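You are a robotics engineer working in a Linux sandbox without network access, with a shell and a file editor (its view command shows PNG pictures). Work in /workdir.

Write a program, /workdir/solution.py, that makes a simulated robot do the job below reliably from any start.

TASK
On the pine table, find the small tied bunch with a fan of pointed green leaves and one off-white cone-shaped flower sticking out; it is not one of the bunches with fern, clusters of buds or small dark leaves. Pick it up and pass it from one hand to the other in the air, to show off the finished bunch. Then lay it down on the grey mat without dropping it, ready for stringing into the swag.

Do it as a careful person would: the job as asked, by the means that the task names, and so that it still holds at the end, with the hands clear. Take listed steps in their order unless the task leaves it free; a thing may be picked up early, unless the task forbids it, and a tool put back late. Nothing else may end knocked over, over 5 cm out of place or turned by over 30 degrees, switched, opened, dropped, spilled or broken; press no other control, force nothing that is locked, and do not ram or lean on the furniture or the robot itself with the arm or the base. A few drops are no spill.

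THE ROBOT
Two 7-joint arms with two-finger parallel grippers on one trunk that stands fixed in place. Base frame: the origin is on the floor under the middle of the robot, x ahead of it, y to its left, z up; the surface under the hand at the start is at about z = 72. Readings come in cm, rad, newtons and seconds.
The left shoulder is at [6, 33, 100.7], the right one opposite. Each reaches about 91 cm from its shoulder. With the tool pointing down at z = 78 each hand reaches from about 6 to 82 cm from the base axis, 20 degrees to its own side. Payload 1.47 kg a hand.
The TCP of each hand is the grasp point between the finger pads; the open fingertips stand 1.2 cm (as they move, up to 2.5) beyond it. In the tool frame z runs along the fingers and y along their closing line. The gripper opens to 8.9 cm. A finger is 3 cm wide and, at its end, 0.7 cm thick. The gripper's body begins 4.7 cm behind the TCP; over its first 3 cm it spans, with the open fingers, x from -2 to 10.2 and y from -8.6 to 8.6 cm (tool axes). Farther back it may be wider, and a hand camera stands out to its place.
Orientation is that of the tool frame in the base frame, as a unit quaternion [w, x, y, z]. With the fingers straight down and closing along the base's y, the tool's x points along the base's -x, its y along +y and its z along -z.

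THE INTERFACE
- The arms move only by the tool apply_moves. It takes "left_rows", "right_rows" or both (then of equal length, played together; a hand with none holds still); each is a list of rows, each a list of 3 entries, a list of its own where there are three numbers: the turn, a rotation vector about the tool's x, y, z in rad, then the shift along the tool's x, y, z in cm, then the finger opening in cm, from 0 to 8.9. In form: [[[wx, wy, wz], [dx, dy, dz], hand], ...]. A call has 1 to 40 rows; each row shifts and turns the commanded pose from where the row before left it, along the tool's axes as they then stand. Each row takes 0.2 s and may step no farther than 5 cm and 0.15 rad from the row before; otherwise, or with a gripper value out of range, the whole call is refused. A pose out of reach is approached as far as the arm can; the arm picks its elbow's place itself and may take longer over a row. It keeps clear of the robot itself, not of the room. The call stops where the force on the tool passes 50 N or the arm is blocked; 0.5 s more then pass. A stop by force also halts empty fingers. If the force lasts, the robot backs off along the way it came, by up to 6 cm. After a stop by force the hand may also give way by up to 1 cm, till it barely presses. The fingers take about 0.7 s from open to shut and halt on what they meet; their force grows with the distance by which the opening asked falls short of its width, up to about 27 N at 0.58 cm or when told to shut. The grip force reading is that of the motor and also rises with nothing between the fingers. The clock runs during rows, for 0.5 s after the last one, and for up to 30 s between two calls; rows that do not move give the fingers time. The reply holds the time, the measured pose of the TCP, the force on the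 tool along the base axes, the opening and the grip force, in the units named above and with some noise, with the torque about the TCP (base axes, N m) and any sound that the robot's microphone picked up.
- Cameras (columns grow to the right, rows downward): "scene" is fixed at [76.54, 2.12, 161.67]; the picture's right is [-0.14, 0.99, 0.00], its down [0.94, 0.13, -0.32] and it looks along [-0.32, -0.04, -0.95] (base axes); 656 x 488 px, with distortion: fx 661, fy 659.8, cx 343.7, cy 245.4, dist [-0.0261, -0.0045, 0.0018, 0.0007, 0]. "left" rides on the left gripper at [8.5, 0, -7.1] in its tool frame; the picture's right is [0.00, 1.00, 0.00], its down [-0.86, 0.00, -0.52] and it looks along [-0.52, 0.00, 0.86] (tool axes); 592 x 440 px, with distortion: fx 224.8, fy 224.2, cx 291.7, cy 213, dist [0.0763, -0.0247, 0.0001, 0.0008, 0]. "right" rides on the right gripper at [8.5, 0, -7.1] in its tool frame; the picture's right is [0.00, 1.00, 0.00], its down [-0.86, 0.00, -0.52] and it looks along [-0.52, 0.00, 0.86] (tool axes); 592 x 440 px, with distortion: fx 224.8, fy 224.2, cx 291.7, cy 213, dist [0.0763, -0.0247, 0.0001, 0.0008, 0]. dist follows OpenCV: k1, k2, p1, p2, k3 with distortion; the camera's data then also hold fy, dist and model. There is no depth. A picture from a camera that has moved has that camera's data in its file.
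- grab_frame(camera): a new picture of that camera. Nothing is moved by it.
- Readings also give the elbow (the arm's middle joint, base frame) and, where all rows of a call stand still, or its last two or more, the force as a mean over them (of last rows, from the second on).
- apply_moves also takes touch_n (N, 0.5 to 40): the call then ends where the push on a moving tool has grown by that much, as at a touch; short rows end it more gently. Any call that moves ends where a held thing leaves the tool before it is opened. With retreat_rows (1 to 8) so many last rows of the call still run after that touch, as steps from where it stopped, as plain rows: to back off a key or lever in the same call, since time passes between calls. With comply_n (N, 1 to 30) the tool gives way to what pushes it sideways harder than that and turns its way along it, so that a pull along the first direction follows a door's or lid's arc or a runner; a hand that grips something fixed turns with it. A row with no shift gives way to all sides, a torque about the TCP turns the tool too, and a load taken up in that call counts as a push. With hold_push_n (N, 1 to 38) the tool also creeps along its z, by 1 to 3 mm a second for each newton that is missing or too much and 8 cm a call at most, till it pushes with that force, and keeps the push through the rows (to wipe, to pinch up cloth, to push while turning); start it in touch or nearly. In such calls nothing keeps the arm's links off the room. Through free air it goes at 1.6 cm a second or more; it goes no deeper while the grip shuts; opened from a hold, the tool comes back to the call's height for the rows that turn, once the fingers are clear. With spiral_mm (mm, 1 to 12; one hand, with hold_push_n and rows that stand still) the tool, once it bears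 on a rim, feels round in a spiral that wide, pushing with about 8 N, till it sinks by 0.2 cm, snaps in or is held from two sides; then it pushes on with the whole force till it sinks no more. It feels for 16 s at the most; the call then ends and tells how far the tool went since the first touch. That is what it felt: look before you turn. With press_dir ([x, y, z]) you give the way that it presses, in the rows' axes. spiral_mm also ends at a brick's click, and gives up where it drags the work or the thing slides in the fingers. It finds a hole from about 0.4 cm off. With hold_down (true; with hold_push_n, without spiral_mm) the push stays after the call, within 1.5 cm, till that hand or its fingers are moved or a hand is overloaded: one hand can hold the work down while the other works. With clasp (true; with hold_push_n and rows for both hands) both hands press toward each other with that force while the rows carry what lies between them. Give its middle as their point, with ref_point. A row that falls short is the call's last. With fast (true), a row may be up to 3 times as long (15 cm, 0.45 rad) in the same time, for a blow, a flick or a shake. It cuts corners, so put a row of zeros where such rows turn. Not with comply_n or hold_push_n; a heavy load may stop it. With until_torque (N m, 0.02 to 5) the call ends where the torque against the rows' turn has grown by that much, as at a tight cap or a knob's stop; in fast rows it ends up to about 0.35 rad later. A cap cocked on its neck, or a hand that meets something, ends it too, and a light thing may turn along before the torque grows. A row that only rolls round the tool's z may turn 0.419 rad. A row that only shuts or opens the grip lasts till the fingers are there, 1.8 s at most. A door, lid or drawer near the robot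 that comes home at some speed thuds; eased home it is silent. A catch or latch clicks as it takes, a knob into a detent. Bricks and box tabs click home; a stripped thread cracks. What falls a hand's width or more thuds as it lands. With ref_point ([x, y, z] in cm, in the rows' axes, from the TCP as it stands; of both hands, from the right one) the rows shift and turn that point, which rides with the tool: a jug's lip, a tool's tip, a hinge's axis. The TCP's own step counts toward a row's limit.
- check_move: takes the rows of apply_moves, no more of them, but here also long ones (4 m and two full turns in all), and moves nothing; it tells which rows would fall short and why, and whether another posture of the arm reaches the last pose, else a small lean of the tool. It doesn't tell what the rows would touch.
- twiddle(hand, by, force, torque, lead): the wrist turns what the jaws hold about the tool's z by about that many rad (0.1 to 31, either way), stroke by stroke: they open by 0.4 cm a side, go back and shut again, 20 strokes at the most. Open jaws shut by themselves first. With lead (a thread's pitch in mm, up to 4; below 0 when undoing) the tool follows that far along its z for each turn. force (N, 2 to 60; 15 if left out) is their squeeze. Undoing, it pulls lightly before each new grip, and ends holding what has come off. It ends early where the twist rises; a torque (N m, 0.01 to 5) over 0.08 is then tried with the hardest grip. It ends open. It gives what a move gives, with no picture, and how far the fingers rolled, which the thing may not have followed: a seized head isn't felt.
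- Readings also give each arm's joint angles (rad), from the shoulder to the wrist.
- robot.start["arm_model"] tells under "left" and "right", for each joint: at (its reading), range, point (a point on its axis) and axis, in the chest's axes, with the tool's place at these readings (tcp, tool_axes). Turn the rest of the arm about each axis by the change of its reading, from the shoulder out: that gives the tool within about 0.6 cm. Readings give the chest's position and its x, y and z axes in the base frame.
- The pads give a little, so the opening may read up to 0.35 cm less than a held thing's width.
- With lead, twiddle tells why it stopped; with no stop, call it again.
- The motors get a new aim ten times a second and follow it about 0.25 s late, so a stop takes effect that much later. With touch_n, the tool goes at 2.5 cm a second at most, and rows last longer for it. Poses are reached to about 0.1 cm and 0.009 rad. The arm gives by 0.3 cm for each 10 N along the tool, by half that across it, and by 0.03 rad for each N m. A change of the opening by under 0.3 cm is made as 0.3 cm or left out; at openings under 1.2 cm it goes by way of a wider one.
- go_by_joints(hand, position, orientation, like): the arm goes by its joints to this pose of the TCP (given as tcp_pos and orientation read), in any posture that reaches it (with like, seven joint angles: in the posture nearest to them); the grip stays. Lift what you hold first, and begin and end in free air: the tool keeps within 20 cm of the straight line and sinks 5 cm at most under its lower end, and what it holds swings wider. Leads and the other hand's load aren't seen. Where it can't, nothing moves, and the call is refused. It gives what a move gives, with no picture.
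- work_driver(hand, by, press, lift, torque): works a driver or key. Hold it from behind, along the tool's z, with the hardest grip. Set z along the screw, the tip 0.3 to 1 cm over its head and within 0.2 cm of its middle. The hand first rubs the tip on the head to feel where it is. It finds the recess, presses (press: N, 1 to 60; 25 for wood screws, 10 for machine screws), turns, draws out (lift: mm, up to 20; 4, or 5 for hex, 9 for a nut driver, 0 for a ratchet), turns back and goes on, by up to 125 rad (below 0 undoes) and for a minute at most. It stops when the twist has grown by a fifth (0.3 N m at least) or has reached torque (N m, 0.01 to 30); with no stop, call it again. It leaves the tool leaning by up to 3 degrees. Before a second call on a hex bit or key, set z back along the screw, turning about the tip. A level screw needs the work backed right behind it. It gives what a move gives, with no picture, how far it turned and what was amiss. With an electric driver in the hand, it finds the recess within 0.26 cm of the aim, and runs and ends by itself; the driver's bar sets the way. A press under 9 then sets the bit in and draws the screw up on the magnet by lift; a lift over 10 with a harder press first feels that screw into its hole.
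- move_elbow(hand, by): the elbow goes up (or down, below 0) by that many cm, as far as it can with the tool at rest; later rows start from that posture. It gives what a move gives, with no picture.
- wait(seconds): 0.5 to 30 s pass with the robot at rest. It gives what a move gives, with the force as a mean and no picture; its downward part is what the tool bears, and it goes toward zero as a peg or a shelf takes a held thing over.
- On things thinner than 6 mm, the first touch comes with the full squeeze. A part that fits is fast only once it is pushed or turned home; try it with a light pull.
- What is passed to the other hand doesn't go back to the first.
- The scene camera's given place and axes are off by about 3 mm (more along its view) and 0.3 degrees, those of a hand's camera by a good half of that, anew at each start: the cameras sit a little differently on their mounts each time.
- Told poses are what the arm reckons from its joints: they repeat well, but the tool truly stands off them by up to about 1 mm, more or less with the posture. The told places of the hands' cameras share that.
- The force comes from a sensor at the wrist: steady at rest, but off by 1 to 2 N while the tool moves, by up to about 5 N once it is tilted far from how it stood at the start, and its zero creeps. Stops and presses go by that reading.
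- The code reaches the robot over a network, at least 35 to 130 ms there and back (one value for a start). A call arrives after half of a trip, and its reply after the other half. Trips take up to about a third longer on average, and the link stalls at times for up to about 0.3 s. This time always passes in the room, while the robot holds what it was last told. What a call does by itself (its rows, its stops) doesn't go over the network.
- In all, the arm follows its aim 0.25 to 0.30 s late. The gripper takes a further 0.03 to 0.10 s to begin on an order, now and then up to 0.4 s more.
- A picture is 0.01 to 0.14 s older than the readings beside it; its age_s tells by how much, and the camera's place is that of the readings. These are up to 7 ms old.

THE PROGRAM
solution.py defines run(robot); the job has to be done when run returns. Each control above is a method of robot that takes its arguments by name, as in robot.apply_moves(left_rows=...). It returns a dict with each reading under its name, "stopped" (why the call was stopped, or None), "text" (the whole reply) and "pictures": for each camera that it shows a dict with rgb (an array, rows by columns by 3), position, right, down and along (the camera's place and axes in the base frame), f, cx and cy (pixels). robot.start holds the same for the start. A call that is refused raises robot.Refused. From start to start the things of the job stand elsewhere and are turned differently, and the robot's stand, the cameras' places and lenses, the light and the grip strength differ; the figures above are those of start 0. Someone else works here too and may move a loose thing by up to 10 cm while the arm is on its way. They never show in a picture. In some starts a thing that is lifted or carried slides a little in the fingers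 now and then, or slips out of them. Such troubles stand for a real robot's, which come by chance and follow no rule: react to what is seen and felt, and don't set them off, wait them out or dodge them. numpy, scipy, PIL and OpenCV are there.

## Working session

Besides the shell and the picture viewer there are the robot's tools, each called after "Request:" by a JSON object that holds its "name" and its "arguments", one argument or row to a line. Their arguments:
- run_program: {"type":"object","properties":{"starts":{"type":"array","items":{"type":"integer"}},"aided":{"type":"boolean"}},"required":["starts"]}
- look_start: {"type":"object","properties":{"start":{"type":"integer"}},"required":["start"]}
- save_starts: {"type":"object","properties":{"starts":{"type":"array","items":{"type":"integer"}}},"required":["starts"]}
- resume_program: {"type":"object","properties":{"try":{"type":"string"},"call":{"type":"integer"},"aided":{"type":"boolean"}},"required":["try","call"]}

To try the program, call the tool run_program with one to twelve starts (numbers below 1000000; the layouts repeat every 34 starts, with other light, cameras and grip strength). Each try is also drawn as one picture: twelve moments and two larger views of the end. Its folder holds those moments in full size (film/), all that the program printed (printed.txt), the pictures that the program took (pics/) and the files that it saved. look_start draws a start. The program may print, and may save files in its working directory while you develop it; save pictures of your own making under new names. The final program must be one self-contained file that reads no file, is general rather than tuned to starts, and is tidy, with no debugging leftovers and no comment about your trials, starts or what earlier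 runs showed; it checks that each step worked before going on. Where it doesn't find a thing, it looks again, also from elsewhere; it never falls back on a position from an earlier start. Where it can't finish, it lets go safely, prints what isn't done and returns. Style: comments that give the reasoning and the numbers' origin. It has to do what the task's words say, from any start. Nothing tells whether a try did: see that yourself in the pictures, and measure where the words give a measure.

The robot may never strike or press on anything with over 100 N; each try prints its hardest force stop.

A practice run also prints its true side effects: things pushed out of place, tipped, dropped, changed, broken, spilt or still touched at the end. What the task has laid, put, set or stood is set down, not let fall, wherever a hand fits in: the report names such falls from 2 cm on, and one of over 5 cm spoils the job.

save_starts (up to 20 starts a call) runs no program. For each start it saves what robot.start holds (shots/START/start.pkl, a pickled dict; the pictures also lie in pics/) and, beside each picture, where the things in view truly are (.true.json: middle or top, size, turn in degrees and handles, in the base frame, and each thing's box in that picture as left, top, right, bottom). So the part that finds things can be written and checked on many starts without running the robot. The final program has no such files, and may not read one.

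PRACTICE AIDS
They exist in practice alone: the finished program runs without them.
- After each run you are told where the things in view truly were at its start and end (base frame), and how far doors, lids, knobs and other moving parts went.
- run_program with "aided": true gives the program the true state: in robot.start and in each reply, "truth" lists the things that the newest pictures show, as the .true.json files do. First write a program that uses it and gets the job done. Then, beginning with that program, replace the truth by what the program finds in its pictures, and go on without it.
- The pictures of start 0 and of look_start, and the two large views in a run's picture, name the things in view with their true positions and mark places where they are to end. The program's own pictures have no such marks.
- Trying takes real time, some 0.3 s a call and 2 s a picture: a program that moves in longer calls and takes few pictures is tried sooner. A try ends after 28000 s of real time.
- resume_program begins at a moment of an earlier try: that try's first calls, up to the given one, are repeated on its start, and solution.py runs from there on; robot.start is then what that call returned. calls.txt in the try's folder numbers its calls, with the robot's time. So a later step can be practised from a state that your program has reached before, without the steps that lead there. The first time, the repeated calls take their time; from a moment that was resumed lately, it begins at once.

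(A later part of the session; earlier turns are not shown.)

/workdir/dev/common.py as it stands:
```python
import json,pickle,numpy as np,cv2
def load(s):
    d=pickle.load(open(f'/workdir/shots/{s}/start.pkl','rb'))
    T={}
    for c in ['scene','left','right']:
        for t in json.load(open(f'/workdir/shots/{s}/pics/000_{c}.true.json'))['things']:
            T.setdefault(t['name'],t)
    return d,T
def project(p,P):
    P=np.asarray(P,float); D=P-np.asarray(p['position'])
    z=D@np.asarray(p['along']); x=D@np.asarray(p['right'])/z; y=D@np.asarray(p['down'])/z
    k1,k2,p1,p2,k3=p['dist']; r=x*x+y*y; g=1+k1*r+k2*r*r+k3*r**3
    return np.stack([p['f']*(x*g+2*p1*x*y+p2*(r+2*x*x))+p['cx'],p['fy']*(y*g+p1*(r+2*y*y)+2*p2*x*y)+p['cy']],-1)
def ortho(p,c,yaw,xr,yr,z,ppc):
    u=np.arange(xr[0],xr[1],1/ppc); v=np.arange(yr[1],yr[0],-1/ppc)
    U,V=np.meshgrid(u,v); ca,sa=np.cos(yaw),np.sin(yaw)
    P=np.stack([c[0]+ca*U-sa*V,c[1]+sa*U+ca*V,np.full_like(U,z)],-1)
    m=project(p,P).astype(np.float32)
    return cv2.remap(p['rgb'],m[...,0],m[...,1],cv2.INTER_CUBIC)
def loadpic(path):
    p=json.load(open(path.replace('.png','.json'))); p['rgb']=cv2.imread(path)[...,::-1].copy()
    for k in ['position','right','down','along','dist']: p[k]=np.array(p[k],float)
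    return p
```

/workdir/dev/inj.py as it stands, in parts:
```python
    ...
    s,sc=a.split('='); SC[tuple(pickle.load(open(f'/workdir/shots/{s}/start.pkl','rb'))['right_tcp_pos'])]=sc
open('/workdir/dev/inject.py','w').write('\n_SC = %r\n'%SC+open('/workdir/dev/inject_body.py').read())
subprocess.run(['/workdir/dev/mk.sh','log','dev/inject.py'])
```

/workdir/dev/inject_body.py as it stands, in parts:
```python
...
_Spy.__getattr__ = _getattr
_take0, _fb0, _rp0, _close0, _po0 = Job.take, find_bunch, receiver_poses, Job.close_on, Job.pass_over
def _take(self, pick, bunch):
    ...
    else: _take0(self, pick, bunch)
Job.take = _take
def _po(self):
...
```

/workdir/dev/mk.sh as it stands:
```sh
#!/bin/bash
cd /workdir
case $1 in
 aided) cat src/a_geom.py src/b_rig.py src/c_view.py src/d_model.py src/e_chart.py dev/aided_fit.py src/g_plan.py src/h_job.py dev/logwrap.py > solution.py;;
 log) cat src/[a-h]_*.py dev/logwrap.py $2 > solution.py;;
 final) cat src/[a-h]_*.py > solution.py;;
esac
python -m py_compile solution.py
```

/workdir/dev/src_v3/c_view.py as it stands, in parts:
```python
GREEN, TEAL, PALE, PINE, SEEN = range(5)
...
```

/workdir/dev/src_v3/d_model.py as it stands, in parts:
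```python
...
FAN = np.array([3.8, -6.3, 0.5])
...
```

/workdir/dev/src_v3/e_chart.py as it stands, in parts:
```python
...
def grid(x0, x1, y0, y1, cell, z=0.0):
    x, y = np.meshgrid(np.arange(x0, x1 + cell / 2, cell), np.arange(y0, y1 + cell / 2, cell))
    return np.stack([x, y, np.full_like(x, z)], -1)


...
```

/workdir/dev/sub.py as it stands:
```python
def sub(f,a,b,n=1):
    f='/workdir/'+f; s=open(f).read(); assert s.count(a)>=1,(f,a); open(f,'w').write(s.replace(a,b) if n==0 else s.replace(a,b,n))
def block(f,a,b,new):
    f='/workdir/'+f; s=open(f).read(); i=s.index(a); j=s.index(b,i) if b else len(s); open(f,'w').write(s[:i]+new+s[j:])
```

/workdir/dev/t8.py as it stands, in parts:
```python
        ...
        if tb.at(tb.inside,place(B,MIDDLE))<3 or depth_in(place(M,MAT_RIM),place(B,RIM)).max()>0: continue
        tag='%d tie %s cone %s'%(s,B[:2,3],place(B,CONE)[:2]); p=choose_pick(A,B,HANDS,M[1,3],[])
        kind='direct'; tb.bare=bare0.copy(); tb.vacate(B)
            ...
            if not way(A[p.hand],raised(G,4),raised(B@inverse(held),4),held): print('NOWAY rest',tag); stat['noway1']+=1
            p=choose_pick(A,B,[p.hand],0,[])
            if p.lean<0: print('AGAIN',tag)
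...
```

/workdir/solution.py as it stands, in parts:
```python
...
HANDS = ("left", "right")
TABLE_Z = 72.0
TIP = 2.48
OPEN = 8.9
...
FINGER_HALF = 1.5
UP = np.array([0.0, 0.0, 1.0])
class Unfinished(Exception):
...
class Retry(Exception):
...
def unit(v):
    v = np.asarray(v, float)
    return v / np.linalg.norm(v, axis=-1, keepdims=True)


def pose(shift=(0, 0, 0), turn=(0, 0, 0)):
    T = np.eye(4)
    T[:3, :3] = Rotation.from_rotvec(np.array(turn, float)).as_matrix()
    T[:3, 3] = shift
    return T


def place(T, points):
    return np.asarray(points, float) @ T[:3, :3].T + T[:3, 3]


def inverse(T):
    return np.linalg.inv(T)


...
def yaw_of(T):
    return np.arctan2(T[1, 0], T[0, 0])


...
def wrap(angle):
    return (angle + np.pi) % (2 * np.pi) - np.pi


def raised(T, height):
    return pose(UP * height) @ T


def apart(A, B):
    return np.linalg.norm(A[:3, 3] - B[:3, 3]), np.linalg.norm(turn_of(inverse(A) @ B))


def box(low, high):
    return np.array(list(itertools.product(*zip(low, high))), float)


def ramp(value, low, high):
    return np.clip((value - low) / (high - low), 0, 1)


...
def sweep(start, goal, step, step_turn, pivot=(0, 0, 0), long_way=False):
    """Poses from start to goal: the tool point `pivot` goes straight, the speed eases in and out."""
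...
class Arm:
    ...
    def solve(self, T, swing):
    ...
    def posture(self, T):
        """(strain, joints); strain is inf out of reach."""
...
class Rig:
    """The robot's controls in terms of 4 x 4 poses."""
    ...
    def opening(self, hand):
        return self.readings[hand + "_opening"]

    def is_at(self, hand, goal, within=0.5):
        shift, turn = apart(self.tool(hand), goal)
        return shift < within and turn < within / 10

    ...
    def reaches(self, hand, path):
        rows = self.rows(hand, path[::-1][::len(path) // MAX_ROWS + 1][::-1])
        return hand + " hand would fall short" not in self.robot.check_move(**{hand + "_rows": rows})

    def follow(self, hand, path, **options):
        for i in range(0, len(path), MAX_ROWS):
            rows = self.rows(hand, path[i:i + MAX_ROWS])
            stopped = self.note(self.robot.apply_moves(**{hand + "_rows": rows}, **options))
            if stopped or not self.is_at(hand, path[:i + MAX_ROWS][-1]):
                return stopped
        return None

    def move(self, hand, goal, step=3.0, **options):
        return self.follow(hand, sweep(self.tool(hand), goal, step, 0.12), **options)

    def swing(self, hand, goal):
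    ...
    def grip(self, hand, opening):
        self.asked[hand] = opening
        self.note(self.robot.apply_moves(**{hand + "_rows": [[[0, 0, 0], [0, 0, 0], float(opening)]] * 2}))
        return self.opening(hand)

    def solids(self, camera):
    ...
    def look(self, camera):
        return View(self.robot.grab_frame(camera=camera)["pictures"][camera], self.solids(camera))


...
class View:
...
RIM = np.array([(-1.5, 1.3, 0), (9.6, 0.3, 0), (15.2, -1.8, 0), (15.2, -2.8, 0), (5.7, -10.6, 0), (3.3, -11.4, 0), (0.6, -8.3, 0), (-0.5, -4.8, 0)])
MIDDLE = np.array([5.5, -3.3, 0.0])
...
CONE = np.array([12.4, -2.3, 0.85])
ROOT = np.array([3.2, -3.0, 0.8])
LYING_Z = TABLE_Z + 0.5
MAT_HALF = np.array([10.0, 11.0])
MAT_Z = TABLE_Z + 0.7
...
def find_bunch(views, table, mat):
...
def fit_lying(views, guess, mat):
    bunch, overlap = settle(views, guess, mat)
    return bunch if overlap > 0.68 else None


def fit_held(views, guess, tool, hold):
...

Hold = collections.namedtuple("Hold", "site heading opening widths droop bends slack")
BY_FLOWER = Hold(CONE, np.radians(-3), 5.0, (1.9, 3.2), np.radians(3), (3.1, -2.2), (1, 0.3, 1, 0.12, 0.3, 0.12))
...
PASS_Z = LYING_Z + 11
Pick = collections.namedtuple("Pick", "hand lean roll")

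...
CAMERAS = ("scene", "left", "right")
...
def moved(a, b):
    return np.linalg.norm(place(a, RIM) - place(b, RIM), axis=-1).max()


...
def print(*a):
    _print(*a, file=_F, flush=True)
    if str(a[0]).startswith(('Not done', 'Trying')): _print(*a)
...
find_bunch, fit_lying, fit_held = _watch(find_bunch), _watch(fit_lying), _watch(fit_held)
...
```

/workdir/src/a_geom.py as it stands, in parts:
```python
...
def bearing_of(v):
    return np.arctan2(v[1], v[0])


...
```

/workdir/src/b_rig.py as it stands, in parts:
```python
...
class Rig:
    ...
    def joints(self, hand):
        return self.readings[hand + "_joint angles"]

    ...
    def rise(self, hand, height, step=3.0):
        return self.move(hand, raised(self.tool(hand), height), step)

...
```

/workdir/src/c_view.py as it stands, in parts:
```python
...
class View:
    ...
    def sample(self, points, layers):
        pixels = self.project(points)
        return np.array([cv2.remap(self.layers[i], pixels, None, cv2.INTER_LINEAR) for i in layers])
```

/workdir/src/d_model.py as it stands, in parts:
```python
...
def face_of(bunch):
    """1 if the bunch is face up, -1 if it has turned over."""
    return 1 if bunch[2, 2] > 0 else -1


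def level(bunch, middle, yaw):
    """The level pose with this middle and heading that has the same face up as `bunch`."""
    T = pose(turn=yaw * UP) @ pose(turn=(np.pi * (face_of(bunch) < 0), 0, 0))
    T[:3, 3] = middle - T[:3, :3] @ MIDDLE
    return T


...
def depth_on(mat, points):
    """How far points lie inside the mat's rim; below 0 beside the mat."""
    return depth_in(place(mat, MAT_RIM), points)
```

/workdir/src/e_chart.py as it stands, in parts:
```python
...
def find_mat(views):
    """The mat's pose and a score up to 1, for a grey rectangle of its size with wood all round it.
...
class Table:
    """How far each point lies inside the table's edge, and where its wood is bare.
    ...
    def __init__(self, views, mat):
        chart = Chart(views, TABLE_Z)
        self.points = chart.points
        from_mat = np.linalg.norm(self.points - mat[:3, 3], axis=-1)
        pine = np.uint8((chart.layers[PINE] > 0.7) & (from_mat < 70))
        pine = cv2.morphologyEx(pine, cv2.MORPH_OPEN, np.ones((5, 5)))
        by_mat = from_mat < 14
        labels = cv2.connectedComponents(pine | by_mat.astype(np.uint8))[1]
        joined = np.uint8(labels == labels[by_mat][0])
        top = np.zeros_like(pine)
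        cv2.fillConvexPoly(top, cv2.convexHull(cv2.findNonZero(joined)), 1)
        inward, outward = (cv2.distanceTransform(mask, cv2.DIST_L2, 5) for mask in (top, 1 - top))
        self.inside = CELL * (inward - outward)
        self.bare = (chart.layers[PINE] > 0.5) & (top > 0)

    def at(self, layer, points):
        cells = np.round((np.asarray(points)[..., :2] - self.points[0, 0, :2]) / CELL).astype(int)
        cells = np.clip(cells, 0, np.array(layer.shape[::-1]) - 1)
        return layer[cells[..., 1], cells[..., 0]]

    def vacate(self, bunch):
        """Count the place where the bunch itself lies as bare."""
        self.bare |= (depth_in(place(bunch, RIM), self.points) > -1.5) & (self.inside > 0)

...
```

```bash
cd /workdir && python - <<'E'
exec(open('dev/sub.py').read())
sub('src/e_chart.py',"cv2.findNonZero(joined)","cv2.findNonZero(joined & pine)")
E
cat > src/g_plan.py <<'E'


# ---------------------------------------------------------------------------------------------------- planning

# A way to hold the bunch.
#   site, heading: the point between the pads, and the way that the part runs outward there (bunch's frame)
#   opening:       to come down with; about a cm to spare on each side, and still clear of the leaves
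#   widths:        between these the shut fingers have the part (flower 2.6 cm; tie 2.2 cm, its stalks 0.6 cm)
#   droop, bends:  how far the bunch sags when so held, and how its two sprays then bend
#   slack:         how far it may have slid in the fingers, along and about the tool's axes
Hold = collections.namedtuple("Hold", "site heading opening widths droop bends slack")
BY_FLOWER = Hold(CONE, np.radians(-3), 5.0, (1.9, 3.2), np.radians(3), (3.1, -2.2), (1, 0.3, 1, 0.12, 0.3, 0.12))
BY_TIE = Hold(np.array([-0.6, -0.15, 0]), np.radians(148), 4.0, (0.4, 2.7), 0, (-1.3, -2.2),
              (0.5, 0.5, 0.5, 0.2, 0.3, 0.2))

# The hand that takes the flower; its lean away from the bunch and its roll about the flower's stalk.
Pick = collections.namedtuple("Pick", "hand lean roll")

GIVER_LEAN, RECEIVER_LEAN = 10, 13      # leaning apart, the grippers' bodies clear each other by some cm
TIE_DEPTH = 1.8                         # fingertips this far below the tie: under 1 cm the pads would squeeze it out
PASS_Z = LYING_Z + 11                   # plainly in the air and over all that lies about, yet only a short fall


def other(hand):
    return HANDS[1 - HANDS.index(hand)]


def side_of(hand):
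    return 1 if hand == "left" else -1


def cheapest(options, strain):
    """Of (cost, option) pairs the option with the least cost + strain(option), or None if all are out of reach.

    A cost of 1 weighs as much as an awkward posture. Strain is slow to work out and never below 0, so the options
    are gone through by cost, and only while they can still win.
    """
    best, least = None, np.inf
    for cost, option in sorted(options, key=lambda pair: pair[0]):
        if cost >= least:
            break
        total = cost + strain(option)
        if total < least:
            best, least = option, total
    return best


def grasp(bunch, hold, lean, depth, roll=0):
    """The tool's pose with the fingers astride the hold's site and their lowest corner `depth` below it.

    The tool's x runs outward along the part, so the hand's camera stands outside and sees the whole bunch. A leaning
    finger's end is slanted: it is set so that the length of the part that the pads cover is centred on the site.
    """
    lean, roll = np.radians([lean, roll])
    out = bunch[:3, :3] @ (np.cos(hold.heading), np.sin(hold.heading), 0)
    down = -bunch[:3, 2] * face_of(bunch)
    site = np.eye(4)
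    site[:3] = np.transpose([out, np.cross(down, out), down, place(bunch, hold.site)])
    slope, way = np.tan(max(abs(lean), 0.01)), 1 if lean >= 0 else -1
    covered = min(depth * (slope + 1 / slope), 2 * FINGER_HALF / np.cos(lean))
    corner = (way * (covered / 2 - depth * slope), 0, depth)
    return site @ pose(turn=(roll, 0, 0)) @ pose(corner, (0, -lean, 0)) @ pose((-way * FINGER_HALF, 0, -TIP))


def table_grasp(bunch, pick):
    """The grasp of the flower as it lies: as deep as leaves the lower fingertip 0.3 cm over the table."""
    dip = BY_FLOWER.opening / 2 * np.sin(np.radians(abs(pick.roll)))
    depth = place(bunch, CONE)[2] - TABLE_Z - 0.3 - dip
    return grasp(bunch, BY_FLOWER, pick.lean, np.clip(depth, 0.3, 1.6), pick.roll)


def pick_strain(arms, bunch, pick):
    """The worse of the strains at the grasp and 12 cm above it, where the hand first looks."""
    arm, tool = arms[pick.hand], table_grasp(bunch, pick)
    strain = arm.strain(tool)
    return strain if np.isinf(strain) else max(strain, arm.strain(raised(tool, 12)))


def choose_pick(arms, bunch, hands, mat, failed):
    """How to take the flower, or None if it is out of reach.

    The hand on the far side from the mat is preferred, as the other one lays the bunch down. Leaning in over the
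    bunch reaches a flower that points away from the robot, but leaves no room for the other hand; it costs more,
    since the bunch then has to be put down nearer and taken again. Picks like those that failed cost more, too.
    """
    options = []
    for hand in hands:
        inward = -side_of(hand)
        across = 0.3 * ramp(inward * (bunch[1, 3] - mat[1, 3]), -15, 15)
        across += 2 * ramp(inward * place(bunch, CONE)[1], 15, 35)
        for lean, roll in itertools.product((GIVER_LEAN, 18, 3, -10, -20, -30, -42), (0, 10, -10)):
            cost = across + abs(lean - GIVER_LEAN) / 40 + abs(roll) / 25 + (lean < 0)
            cost += sum(0.3 + 2 * (abs(miss.lean - lean) < 15) for miss in failed if miss.hand == hand)
            options.append((cost, Pick(hand, lean, roll)))
    return cheapest(options, lambda pick: pick_strain(arms, bunch, pick))


def choose_rest(arms, bunch, pick, table, mat):
    """A bare place near by, off the mat, where the bunch can be put down and then taken with the usual lean."""
    middle, held = place(bunch, MIDDLE), inverse(table_grasp(bunch, pick)) @ bunch
    options = []
    for shift in grid(-27, 27, -27, 27, 3).reshape(-1, 3):
        for turn in np.radians(np.arange(-120, 121, 20)):
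            rest = level(bunch, middle + shift, yaw_of(bunch) + turn)
            if depth_on(mat, rest[:3, 3]) < -3:
                options.append((np.linalg.norm(shift) / 25 + abs(turn) / 4 + 30 * table.clutter(rest), rest))

    def strain(rest):
        putting = arms[pick.hand].strain(raised(rest @ inverse(held), 3))
        return 0.3 * putting + 2 * pick_strain(arms, rest, Pick(pick.hand, GIVER_LEAN, 0))

    return cheapest(options, strain)


def fingertip_on(bunch, arm, lean):
    """The tool's pose with the fingertips on the fan's root, pointing away from the shoulder to reach farther."""
    spot = place(bunch, ROOT)
    down = pose(spot, bearing_of(spot - arm.shoulder) * UP) @ pose(turn=(np.pi, 0, 0))
    return down @ pose(turn=(0, np.radians(lean), 0)) @ pose((FINGER_HALF, 0, -TIP))


def choose_pull(arms, bunch, hands, table):
    """(hand, lean, shift) to slide the bunch over bare wood to where its flower is in reach, or None."""
    options = []
    for shift in grid(-24, 0, -18, 18, 3).reshape(-1, 3):
        clutter = max(table.clutter(pose(share * shift) @ bunch) for share in (0.5, 0.75, 1))
        if np.linalg.norm(shift) > 5:
            options += [(np.linalg.norm(shift) / 25 + 30 * clutter + lean / 50, (hand, lean, shift))
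                        for hand in hands for lean in (30, 42, 54)]

    def strain(option):
        hand, lean, shift = option
        reaching = arms[hand].strain(raised(fingertip_on(bunch, arms[hand], lean), 5))
        if np.isinf(reaching):
            return reaching
        # A pull that only gets it part of the way is better than none, hence the cap.
        picks = (Pick(hand, GIVER_LEAN, 0), Pick(hand, -30, 0))
        return reaching + min(5, *(pick_strain(arms, pose(shift) @ bunch, pick) + (pick.lean < 0) for pick in picks))

    return cheapest(options, strain)


def receiver_poses(bunch):
    """The second hand's grasp of the tie, a pose well clear to come in from, and two to look from.

    Those two lie 12 cm apart and about 20 cm from the bunch, which fixes its height to a few mm.
    """
    take = grasp(bunch, BY_TIE, RECEIVER_LEAN, TIE_DEPTH)
    return take, raised(take @ pose((7, 0, 0)), 15), [raised(take @ pose((0, aside, 0)), 11) for aside in (6, -6)]


def choose_meeting(arms, giver, held, now, table, mat, failed):
    """Where to hold the bunch for the other hand, or None.

    It goes in front of the robot and lies across, with each handle toward its own arm, on a short way to the mat,
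    and well inside the table's edge, so that it could still be taken up again if it fell.
    """
    across = np.pi / 2 * side_of(giver) - bearing_of(CONE - BY_TIE.site) * face_of(now)
    options = []
    for spot in grid(36, 68, -20, 20, 4, PASS_Z).reshape(-1, 3):
        way = np.linalg.norm(spot - place(now, MIDDLE)) + np.linalg.norm(spot - mat[:3, 3])
        cost = 3 * ramp(table.at(table.inside, spot), 20, 0) ** 2 + way / 100 + abs(spot[1]) / 60
        cost += sum(2 * ramp(np.linalg.norm(spot - place(miss, MIDDLE)), 12, 4) for miss in failed)
        options += [(cost + abs(turn), level(now, spot, across + turn)) for turn in np.radians([0, 15, -15, 30, -30])]

    def strain(bunch):
        giving = arms[giver].strain(bunch @ inverse(held))
        if np.isinf(giving):
            return giving
        take, entry, lookouts = receiver_poses(bunch)
        return giving + sum(arms[other(giver)].strain(tool) for tool in [take, entry] + lookouts)

    return cheapest(options, strain)


def choose_berth(arm, held, now, mat, failed):
    """The bunch's pose on the mat, or None: all of it up to 2 cm inside the rim, and little turned from `now`.

    Room at the tie's end counts extra, for the fingers. The far end is tipped down by 4 degrees, more than the mat
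    may slope, so that it lands first and nothing is left to fall when the fingers open.
    """
    shifts = grid(-5, 5, -5, 5, 0.25).reshape(-1, 3)
    options = []
    for yaw in np.radians(np.arange(0, 360, 10)):
        turned = level(now, (0, 0, 0), yaw)
        room = (MAT_HALF - np.abs(place(turned, RIM)[:, :2] + shifts[:, None, :2])).min(-1)
        merit = np.minimum(room.min(1), 2.0) + 0.3 * room[:, 0]
        berth = mat @ pose(shifts[merit.argmax()]) @ turned
        berth = berth @ pose(turn=np.radians(4) * face_of(now) * np.cross(UP, unit(MIDDLE)))
        cost = 3.5 - merit.max() + abs(wrap(yaw_of(berth) - yaw_of(now))) / 2
        options.append((cost + sum(3 * (apart(berth, miss)[1] < 0.5) for miss in failed), berth))
    return cheapest(options, lambda berth: max(arm.strain(raised(berth @ inverse(held), up)) for up in (0, 10)))


def carry_paths(arm, start, joints, goal, pivot):
    """Level ways from one tool pose to another that the arm should be able to follow, the most direct first.

    Each rises before it goes across and sinks after it. Turning the hand round takes room, so the later ones first
    bring the load (the tool's point `pivot`) to an easy distance from the shoulder. A way that would wind the wrist
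    more than about half a turn from its middle is left out.
    """
    height = max(place(start, pivot)[2], place(goal, pivot)[2])

    def staged(tool, near, far):
        out = (place(tool, pivot) - arm.shoulder) * (1, 1, 0)
        reach = np.linalg.norm(out)
        return pose(out * (np.clip(reach, near, far) / reach - 1) + (height - place(tool, pivot)[2]) * UP) @ tool

    pace = 3.2, 0.13
    for (near, far), long_way in itertools.product(((0, 99), (30, 66), (36, 58), (42, 50)), (False, True)):
        first, last = staged(start, near, far), staged(goal, near, far)
        path = sweep(start, first, *pace) + sweep(first, last, *pace, pivot, long_way) + sweep(last, goal, *pace)
        postures = [arm.solve(step, 0) for step in path[1::2]]
        if all(q is not None and q[3] > 0.35 for q in postures):
            rolls = np.abs(np.unwrap([q[6] for q in [joints] + postures]))
            if rolls[-1] < 3.4 and rolls.max() < max(2.9, rolls[1], rolls[-1]) + 0.2:
                yield path


def clearance(point, shoulder, places):
    """How far a point is, seen from above, from an arm that reaches from this shoulder to any of the places."""
    gaps = []
    for end in places:
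        along, aside = end[:2] - shoulder[:2], point[:2] - shoulder[:2]
        gaps.append(np.linalg.norm(aside - np.clip(aside @ along / (along @ along), 0, 1) * along))
    return min(gaps)


def choose_lookout(arms, hand, places, target):
    """A pose for the idle hand: at shoulder height, out of the other arm's way, with its camera on the target."""
    options = []
    for bearing, radius in itertools.product(np.radians(np.arange(0, 130, 15)), (38, 48)):
        spot = arms[hand].shoulder + (radius * np.cos(bearing), side_of(hand) * radius * np.sin(bearing), 3)
        facing = pose(spot, bearing_of(spot - target) * UP) @ pose(turn=(0, 0.6, 0))
        crowding = 6 * ramp(clearance(spot, arms[other(hand)].shoulder, places), 42, 22) ** 2
        for turn in (0, 0.5, -0.5, 1.0, -1.0):
            tool = facing @ pose(turn=turn * UP) @ pose(turn=(np.pi, 0, 0))
            options.append((crowding + bearing / 2 + abs(turn) / 2, tool))
    return cheapest(options, arms[hand].strain)
E
cat > src/h_job.py <<'E'


# ---------------------------------------------------------------------------------------------------- the job

class Job:
    def __init__(self, robot):
        self.rig = Rig(robot)
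        self.mat = self.table = None
        self.hands = HANDS                  # those that may pick the bunch up: it never goes back to the first
        self.passed = self.laid = False
        self.holder = self.hold = None      # the hand that has the bunch, and by what
        self.held = self.taken = None       # the bunch in that tool's frame: as last measured, and as gripped
        self.taken_from = self.left_at = None
        self.failed_picks, self.failed_meetings = [], []

    def do(self):
        """Look, do what is still to be done, and look again, till the bunch is seen lying where it was laid."""
        views = [View(self.rig.robot.start["pictures"][camera], self.rig.solids(camera)) for camera in CAMERAS]
        for _ in range(10):
            try:
                bunch = self.locate(views)
                # The fit and the mat's rim are each good to about half a cm.
                if self.laid and depth_on(self.mat, place(bunch, RIM)).min() > -0.5:
                    return
                self.laid = False
                pick = self.pick_up(bunch)
                if pick is None:
                    self.pull_nearer(self.left_at)
                elif pick.lean < 0 and not self.passed:
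                    self.bring_nearer(pick)
                else:
                    if not self.passed:
                        self.pass_over()
                    self.lay_down()
            except Retry as trouble:
                print("Trying again:", trouble)
                self.let_go()
            views = self.look_round()
        raise Unfinished("too many steps failed")

    # Looking

    def look_round(self):
        return [self.rig.look(camera) for camera in CAMERAS]

    def more_views(self, views):
        """These views, and then more as long as wanted: with both hands out of the way, then from over the table."""
        yield views
        for x, y in ((25, 62), (52, 22), (62, 45), (70, 20), (32, 20)):
            for hand in HANDS:
                self.rig.grip(hand, OPEN)
                self.rig.swing(hand, pose((x, side_of(hand) * y, 106), (0, np.pi, 0)))
            views = views[-6:] + self.look_round()
            yield views

    def locate(self, views):
        """Find the mat and return the bunch's pose."""
        for views in self.more_views(views):
            mat, score = find_mat(views)
            if score < 0.6:     # in plain view it scores 0.9
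                continue
            self.mat = mat
            self.table = self.table or Table(views, mat)
            bunch = find_bunch(views, self.table, mat)
            if bunch is None and self.left_at is not None:
                bunch = fit_lying(views, self.left_at, mat)
            if bunch is not None:
                return bunch
        raise Unfinished("the mat isn't to be seen" if self.mat is None else "the bunch isn't to be seen on the table")

    # Moving an empty hand

    def travel(self, hand, goal):
        """Bring an empty hand to a pose in free air; if that is refused, rise first, or go straight."""
        rig = self.rig
        if goal is None:
            return False
        if not rig.swing(hand, goal):
            rig.rise(hand, max(0, 100 - rig.tool(hand)[2, 3]))
            path = sweep(rig.tool(hand), goal, 3.0, 0.12)
            if not rig.swing(hand, goal) and rig.reaches(hand, path):
                rig.follow(hand, path)
        return rig.is_at(hand, goal, 2)

    def stand_aside(self, hand, places, always=False):
        """Take the idle hand away if the other arm, reaching for these places, would come within 36 cm of it."""
        rig = self.rig
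        if always or clearance(rig.tool(hand)[:3, 3], rig.arms[other(hand)].shoulder, places) < 36:
            rig.asked[hand] = OPEN
            self.travel(hand, choose_lookout(rig.arms, hand, places, self.mat[:3, 3]))

    def before_mat(self):
        """The point straight ahead of the robot, as far out as the mat: about where the hands will meet."""
        return self.mat[:3, 3] * (1, 0, 1)

    # Holding

    def close_on(self, hand, hold, bunch):
        """Shut the fingers and check by their opening that they have the part that was aimed at."""
        width = self.rig.grip(hand, 0)
        if not hold.widths[0] < width < hold.widths[1]:
            self.rig.grip(hand, hold.opening)
            return False
        self.holder, self.hold = hand, hold
        sagging = bunch @ pose(turn=(0, hold.droop * face_of(bunch), 0))
        self.held = self.taken = inverse(self.rig.tool(hand)) @ sagging
        return True

    def bunch(self):
        return self.rig.tool(self.holder) @ self.held

    def check_hold(self, stopped=None):
        """Go on only if the fingers still have something between them and the last move wasn't stopped."""
        if self.rig.opening(self.holder) < 0.25 or "left the tool" in (stopped or ""):
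            self.holder = None
            raise Retry("the bunch slipped out of the fingers")
        if stopped:
            raise Retry(stopped)

    def measure_held(self, views):
        """Measure how the bunch now sits in the fingers; tells whether the pictures showed it."""
        tool = self.rig.tool(self.holder)
        bunch = fit_held(views, self.bunch(), tool, self.hold)
        if bunch is not None:
            self.held = inverse(tool) @ bunch
        return bunch is not None

    def carry(self, goal):
        """Bring the bunch to a pose; tells whether it got there. Going by the joints swings it, so that comes last."""
        rig, hand = self.rig, self.holder
        tool = goal @ inverse(self.held)
        for path in carry_paths(rig.arms[hand], rig.tool(hand), rig.joints(hand), tool, place(self.held, MIDDLE)):
            if rig.reaches(hand, path):
                self.check_hold(rig.follow(hand, path))
                break
        if not rig.is_at(hand, tool):
            self.check_hold(rig.rise(hand, max(0, PASS_Z - self.bunch()[2, 3])))
            arrived = rig.swing(hand, raised(tool, max(0, PASS_Z - goal[2, 3])))
            self.check_hold(rig.move(hand, tool) if arrived else None)
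        return rig.is_at(hand, tool)

    # Picking up

    def pick_up(self, bunch):
        """Lift the bunch by its flower and return the pick used, or None if the flower is out of reach.

        The hand looks from 12 cm and again from 5 cm above the grasp, for the sake of the aim and because the bunch
        may be moved while the arm is on its way. If it is far from where it was, the pick is planned anew.
        """
        rig, hand = self.rig, None
        for _ in range(4):
            pick = choose_pick(rig.arms, bunch, self.hands, self.mat, self.failed_picks)
            if pick is None:
                self.left_at = bunch
                return None
            if pick.hand != hand:
                hand = pick.hand
                places = [bunch[:3, 3], place(bunch, CONE), place(bunch, MIDDLE) * (1, 0, 1), self.before_mat()]
                self.stand_aside(other(hand), places)
            rig.grip(hand, OPEN)
            if not self.travel(hand, raised(table_grasp(bunch, pick), 12)):
                self.failed_picks.append(pick)
                continue
            views = [rig.look(hand)]
            planned, bunch = bunch, fit_lying(views, bunch, self.mat)
            if bunch is None:
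                bunch = self.locate(views + [rig.look("scene"), rig.look(other(hand))])
            elif moved(planned, bunch) < 3 and np.isfinite(pick_strain(rig.arms, bunch, pick)):
                rig.move(hand, raised(table_grasp(bunch, pick), 5))
                planned, bunch = bunch, fit_lying([rig.look(hand)], bunch, self.mat)
                if bunch is None or moved(planned, bunch) > 1.5:
                    raise Retry("the bunch isn't where it was a moment ago")
                self.take_flower(pick, bunch)
                return pick
        raise Retry("the hand didn't get over the flower")

    def take_flower(self, pick, bunch):
        rig, hand = self.rig, pick.hand
        tool = table_grasp(bunch, pick)
        rig.asked[hand] = BY_FLOWER.opening
        rig.move(hand, raised(tool, 3.5), 0.7)
        if rig.move(hand, tool, 0.4, touch_n=3):    # 3 N is just above the sensor's error in motion
            rig.rise(hand, 0.25)
        # A touch within the mat's height is the ground; any higher, a finger stands on the flower.
        if apart(rig.tool(hand), tool)[0] > 1.3:
            self.failed_picks.append(pick)
            raise Retry("the fingers didn't get down beside the flower")
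        if not self.close_on(hand, BY_FLOWER, bunch):
            raise Retry("the fingers didn't close on the flower")
        self.taken_from = bunch
        self.check_hold(rig.rise(hand, 4, 1.0))

    def bring_nearer(self, pick):
        """Put the bunch down where the same hand can take it in a way that leaves room for the other."""
        self.table.vacate(self.taken_from)
        rest = choose_rest(self.rig.arms, self.taken_from, pick, self.table, self.mat)
        if rest is None or not self.carry(raised(rest, self.bunch()[2, 3] - self.taken_from[2, 3])):
            self.failed_picks.append(pick)
            raise Retry("no free place was reached where the bunch can be taken again")
        self.hands = (pick.hand,)
        self.set_down()

    def pull_nearer(self, bunch):
        """Slide the bunch into reach under the fingertips. They grip better than wood does, so 5 N take it along."""
        rig = self.rig
        self.table.vacate(bunch)
        pull = choose_pull(rig.arms, bunch, self.hands, self.table)
        if pull is None:
            raise Unfinished("the bunch is out of reach")
        hand, lean, shift = pull
        self.stand_aside(other(hand), [bunch[:3, 3], bunch[:3, 3] + shift])
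        rig.grip(hand, OPEN)
        if not self.travel(hand, fingertip_on(raised(bunch, 3), rig.arms[hand], lean) @ pose((0, 0, -10))):
            raise Retry(f"the {hand} hand didn't get to the bunch")
        planned, bunch = bunch, fit_lying([rig.look(hand)], bunch, self.mat)
        if bunch is None or moved(planned, bunch) > 3:
            raise Retry("the bunch isn't where it was a moment ago")
        tool = fingertip_on(bunch, rig.arms[hand], lean)
        rig.grip(hand, 1.5)     # two tips a little apart keep it from spinning
        rig.move(hand, raised(tool, 3))
        if not rig.move(hand, raised(tool, -1.5), 0.3, touch_n=3):
            raise Retry("the fingertips didn't meet the bunch")
        rig.move(hand, pose(shift) @ rig.tool(hand), 0.8, hold_push_n=5, press_dir=(-UP @ tool[:3, :3]).tolist())
        self.left_at = pose(shift) @ bunch
        self.withdraw(hand)

    # Passing

    def pass_over(self):
        """Hold the bunch out till the other hand has a checked grip on the tie; only then let go of the flower."""
        rig, giver, receiver = self.rig, self.holder, other(self.holder)
        for attempt in range(6):
            meeting = choose_meeting(rig.arms, giver, self.held, self.bunch(), self.table, self.mat,
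                                     self.failed_meetings)
            if meeting is None:
                raise Retry("held like this, the bunch can't be offered to the other hand")
            if attempt == 0 or moved(self.bunch(), meeting) > 2:
                self.stand_aside(receiver, [meeting[:3, 3], place(meeting, CONE)], always=attempt > 0)
                if not self.carry(meeting):
                    self.failed_meetings.append(meeting)
                    continue
            if self.sight_tie(receiver, meeting) and self.take_tie(receiver):
                break
        else:
            raise Retry("the other hand got no hold of the tie")
        # Opening in two steps lets the bent stalk spring back gently.
        rig.grip(giver, 3.4)
        rig.grip(giver, 5.5)
        self.check_hold()
        self.passed, self.hands = True, (receiver,)
        # Off the end of the flower first, then up and away from the other hand.
        rig.move(giver, rig.tool(giver) @ pose((3, 0, -4)), 1.5)
        rig.move(giver, raised(rig.tool(giver) @ pose((6, 0, 0)), 5))
        self.check_hold()

    def sight_tie(self, hand, meeting):
        """Bring the hand to 5 cm from the tie, measuring the bunch on the way; False if it has to be offered anew."""
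        rig, views = self.rig, []
        take, entry, lookouts = receiver_poses(self.bunch())
        rig.grip(hand, OPEN)
        if apart(rig.tool(hand), take)[0] > 18 and not self.travel(hand, entry):
            self.failed_meetings.append(meeting)
            return False
        for lookout in lookouts:
            self.check_hold(rig.move(hand, lookout))
            views.append(rig.look(hand))
        if not self.measure_held(views) or moved(self.bunch(), meeting) > 3:
            return False
        planned = self.bunch()
        self.check_hold(rig.move(hand, receiver_poses(planned)[0] @ pose((0, 0, -5))))
        views.append(rig.look(hand))
        # The newest picture alone tells whether it has slid meanwhile; if not, all three give the best measure.
        if not self.measure_held(views[-1:]) or moved(planned, self.bunch()) > 1.2:
            return False
        self.measure_held(views)
        return True

    def take_tie(self, hand):
        """Close the second hand on the tie, or back off and return False."""
        rig = self.rig
        # Height is what the cameras tell worst, and too deep a grip is harmless while too shallow a one lets go.
        # So the aim is lowered toward where the tie would be by the first grip, by 0.1 to 0.6 cm.
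        by_sight, by_grip = (place(T, BY_TIE.site)[2] for T in (self.bunch(), rig.tool(self.holder) @ self.taken))
        bunch = raised(self.bunch(), -np.clip(by_sight - by_grip, 0.1, 0.6))
        tool = receiver_poses(bunch)[0]
        # Straight down a finger would brush the fan, so the hand sinks 1.3 cm farther out and slides in level.
        beyond = pose(1.3 * unit(tool[:3, 0] * (1, 1, 0))) @ tool
        rig.asked[hand] = BY_TIE.opening
        rig.move(hand, beyond @ pose((0, 0, -3.5)), 0.5)
        touched = rig.move(hand, beyond, 0.5, touch_n=3) or rig.move(hand, tool, 0.4, touch_n=3)
        self.check_hold()
        if not touched and rig.is_at(hand, tool, 0.3) and self.close_on(hand, BY_TIE, bunch):
            return True
        print("Trying again: the second hand missed the tie")
        rig.move(hand, rig.tool(hand) @ pose((0, 0, -6)), 1.5)
        return False

    # Laying down

    def lay_down(self):
        """Hold the bunch 5 cm over the mat till a new look shows that neither has shifted, then set it down."""
        rig, hand = self.rig, self.holder
        self.stand_aside(other(hand), [self.mat[:3, 3], rig.tool(hand)[:3, 3], self.before_mat()], always=True)
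        failed = []
        for _ in range(6):
            self.check_hold()
            views = self.look_round()
            self.measure_held(views)
            mat, score = find_mat(views)
            if score > 0.5:     # the arm now hides part of it
                self.mat = mat
            berth = choose_berth(rig.arms[hand], self.held, self.bunch(), self.mat, failed)
            if berth is None:
                raise Unfinished("the mat is out of reach")
            hover = raised(berth, 5)
            steady = moved(self.bunch(), hover) < 1.5
            if not self.carry(hover):
                failed.append(berth)
            elif steady:
                break
        self.set_down()
        self.laid = True
        self.stand_aside(hand, [self.before_mat()], always=True)

    def set_down(self):
        """Lower the bunch till it bears, and only then open the fingers."""
        rig, hand = self.rig, self.holder
        tips = place(rig.tool(hand), box((-FINGER_HALF, -2, TIP), (FINGER_HALF, 2, TIP)))[:, 2].min()
        lowest = min(tips, place(self.bunch(), RIM)[:, 2].min() - 0.5)
        limit = raised(rig.tool(hand), TABLE_Z - 0.6 - tips)
        self.check_hold(rig.rise(hand, min(0, MAT_Z + 1.2 - lowest), 1.2))
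        # The bunch is light and springy, so the touch must be light too: 1.5 N. The sensor's own error can set that
        # off, and leaves give way; the ground is where a second touch comes at the same height.
        touch = np.inf
        for _ in range(4):
            rig.move(hand, limit, 0.2, touch_n=1.5)
            self.check_hold()
            last, touch = touch, rig.tool(hand)[2, 3]
            rig.rise(hand, 0.25)    # so that the opening fingers don't drag the mat
            if abs(last - touch) < 0.25:
                break
        bunch = self.bunch()
        self.holder, self.left_at = None, level(bunch, (*place(bunch, MIDDLE)[:2], LYING_Z), yaw_of(bunch))
        rig.grip(hand, rig.opening(hand) + 1.2)
        self.withdraw(hand)

    def withdraw(self, hand):
        """Rise slowly out of the leaves, and open wide only above them."""
        self.rig.rise(hand, 3, 0.7)
        self.rig.asked[hand] = OPEN
        self.rig.rise(hand, 9)

    def let_go(self):
        """Leave things safe: the bunch set down, where it came from if it wasn't passed yet, and the hands up."""
        rig = self.rig
        if self.holder and not self.passed:
            with contextlib.suppress(Retry):
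                self.check_hold()
                self.carry(raised(self.taken_from, 5))
        if self.holder:
            with contextlib.suppress(Retry):
                self.set_down()
        for hand in HANDS:
            if rig.tool(hand)[2, 3] < TABLE_Z + 20:
                rig.rise(hand, TABLE_Z + 20 - rig.tool(hand)[2, 3], 2)
            rig.grip(hand, OPEN)


def run(robot):
    job = Job(robot)
    try:
        job.do()
        print("Done: the bunch was passed from hand to hand and lies on the mat.")
    except (Unfinished, robot.Refused) as reason:
        with contextlib.suppress(robot.Refused):
            job.let_go()
        missing = "seen to lie on the mat" if job.passed else "passed to the other hand or laid on the mat"
        print(f"Not done: the bunch was not {missing}, because {reason}.")
E
dev/mk.sh final && wc solution.py && awk 'length>120{print FILENAME": "FNR": "length}' src/*.py; python -m pyflakes solution.py 2>&1 | head
```

```text
 1281  8698 64036 solution.py
python3.13: No module named pyflakes
```

```bash
cd /workdir && python - <<'E'
exec(open('dev/sub.py').read())
sub('src/h_job.py',"            except Retry as trouble:\n                print(\"Trying again:\", trouble)","            except (Retry, self.rig.robot.Refused) as trouble:\n                print(\"Trying again:\", trouble)")
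sub('dev/t8.py',"HANDS,M[1,3],[]","HANDS,M,[]",0); sub('dev/t8.py',"[p.hand],0,[]","[p.hand],M,[]",0)
sub('dev/inject_body.py',"Job.take,","Job.take_flower,"); sub('dev/inject_body.py',"Job.take = _take","Job.take_flower = _take")
E
python dev/t9.py 343 698 3404 340 341 & python dev/t8.py 1 60 | tail -1; wait
python - <<'E'
import sys,glob; sys.path.insert(0,'/workdir/dev')
for f in sorted(glob.glob('/workdir/src/[a-g]_*.py')): exec(open(f).read())
from common import load
np.set_printoptions(precision=2,suppress=True,linewidth=200)
class R: pass
out={k:[] for k in('pine','mat','leaf','floor')}
for s in list(range(340,360)):
    d,T=load(s); r=R(); r.start=d; rig=Rig(r); v=View(d['pictures']['scene'],rig.solids('scene'))
    m=T['silicone glue mat']; b=T['white hop bunch']; M=pose(m['centre'],np.radians(m['yaw'])*UP); B=pose(b['centre'],np.radians(b['yaw'])*UP)
    im=cv2.GaussianBlur(d['pictures']['scene']['rgb'].astype(np.float32),(0,0),0.7); rr,g,bb=cv2.split(im); t=rr+g+bb+25; ex,w=(2*g-rr-bb)/t,(rr-bb)/t
    for k,P in dict(pine=place(M,grid(-3,3,14,20,0.5,-0.6)),mat=place(M,grid(-4,4,-4,4,0.5)),leaf=place(B,FAN+grid(-1,1,-1,1,0.25))).items():
        px=v.project(P); ok=v.sample(P,[SEEN])[0]>0.9
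        if ok.sum()>10: out[k].append([np.median(cv2.remap(a,px,None,1)[ok]) for a in (ex,w,t)])
    sel=(w>0.33)&(t>130)
    if sel.sum()>500: out['floor'].append([np.median(a[sel]) for a in (ex,w,t)])
for k,v in out.items(): print(k,len(v),np.min(v,0),np.max(v,0))
E
```

```text
 343 L 3 mat 0.90 err [ 0.  -0.2] merit 1.42 (0.68+0.71) other 1.18 area 6241 moved 5.4 true [40.   6.8] -128 LOW
 698 L18 mat 0.90 err [-0.1 -0.1] merit 1.61 (0.87+0.71) other 1.29 area 6052 moved 0.6 true [ 87.1 -24.7] 133
3404 L 4 mat 0.89 err [0.  0.4] merit 1.58 (0.80+0.75) other 1.20 area 5632 moved 0.9 true [ 70.6 -24.6] -93
 340 L 0 mat 0.93 err [ 0.  -0.1] merit 1.72 (0.86+0.84) other 1.29 area 6673 moved 0.5 true [ 69.  -19.9] 157
 341 L 1 mat 0.90 err [-0.1 -0.1] merit 1.77 (0.88+0.86) other 1.46 area 5755 moved 0.2 true [46.9 -3.3] 123
Counter({('lean', 10, 0): 786, ('direct', 'right'): 652, ('directpremove', 'right'): 174, ('lean', 3, 0): 45, ('direct', 'left'): 41, ('pull', 'right'): 26, ('lean', 10, -10): 25, ('pullpremove', 'right'): 21, ('lean', 3, -10): 18, ('lean', 10, 10): 18, ('lean', 3, 10): 16, ('lean', 18, 0): 4, ('lean', 18, -10): 3, ('directpremove', 'left'): 3, ('lean', 18, 10): 2})
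pine 20 [ -0.03   0.2  323.68] [  0.01   0.27 526.72]
mat 20 [  0.    -0.07 428.09] [  0.02  -0.   666.52]
leaf 19 [  0.12  -0.1  236.65] [  0.15  -0.04 372.71]
floor 20 [ -0.09   0.37 161.46] [ -0.03   0.43 264.22]
```

```bash
cd /workdir && dev/mk.sh log
```

```text
(no output)
```

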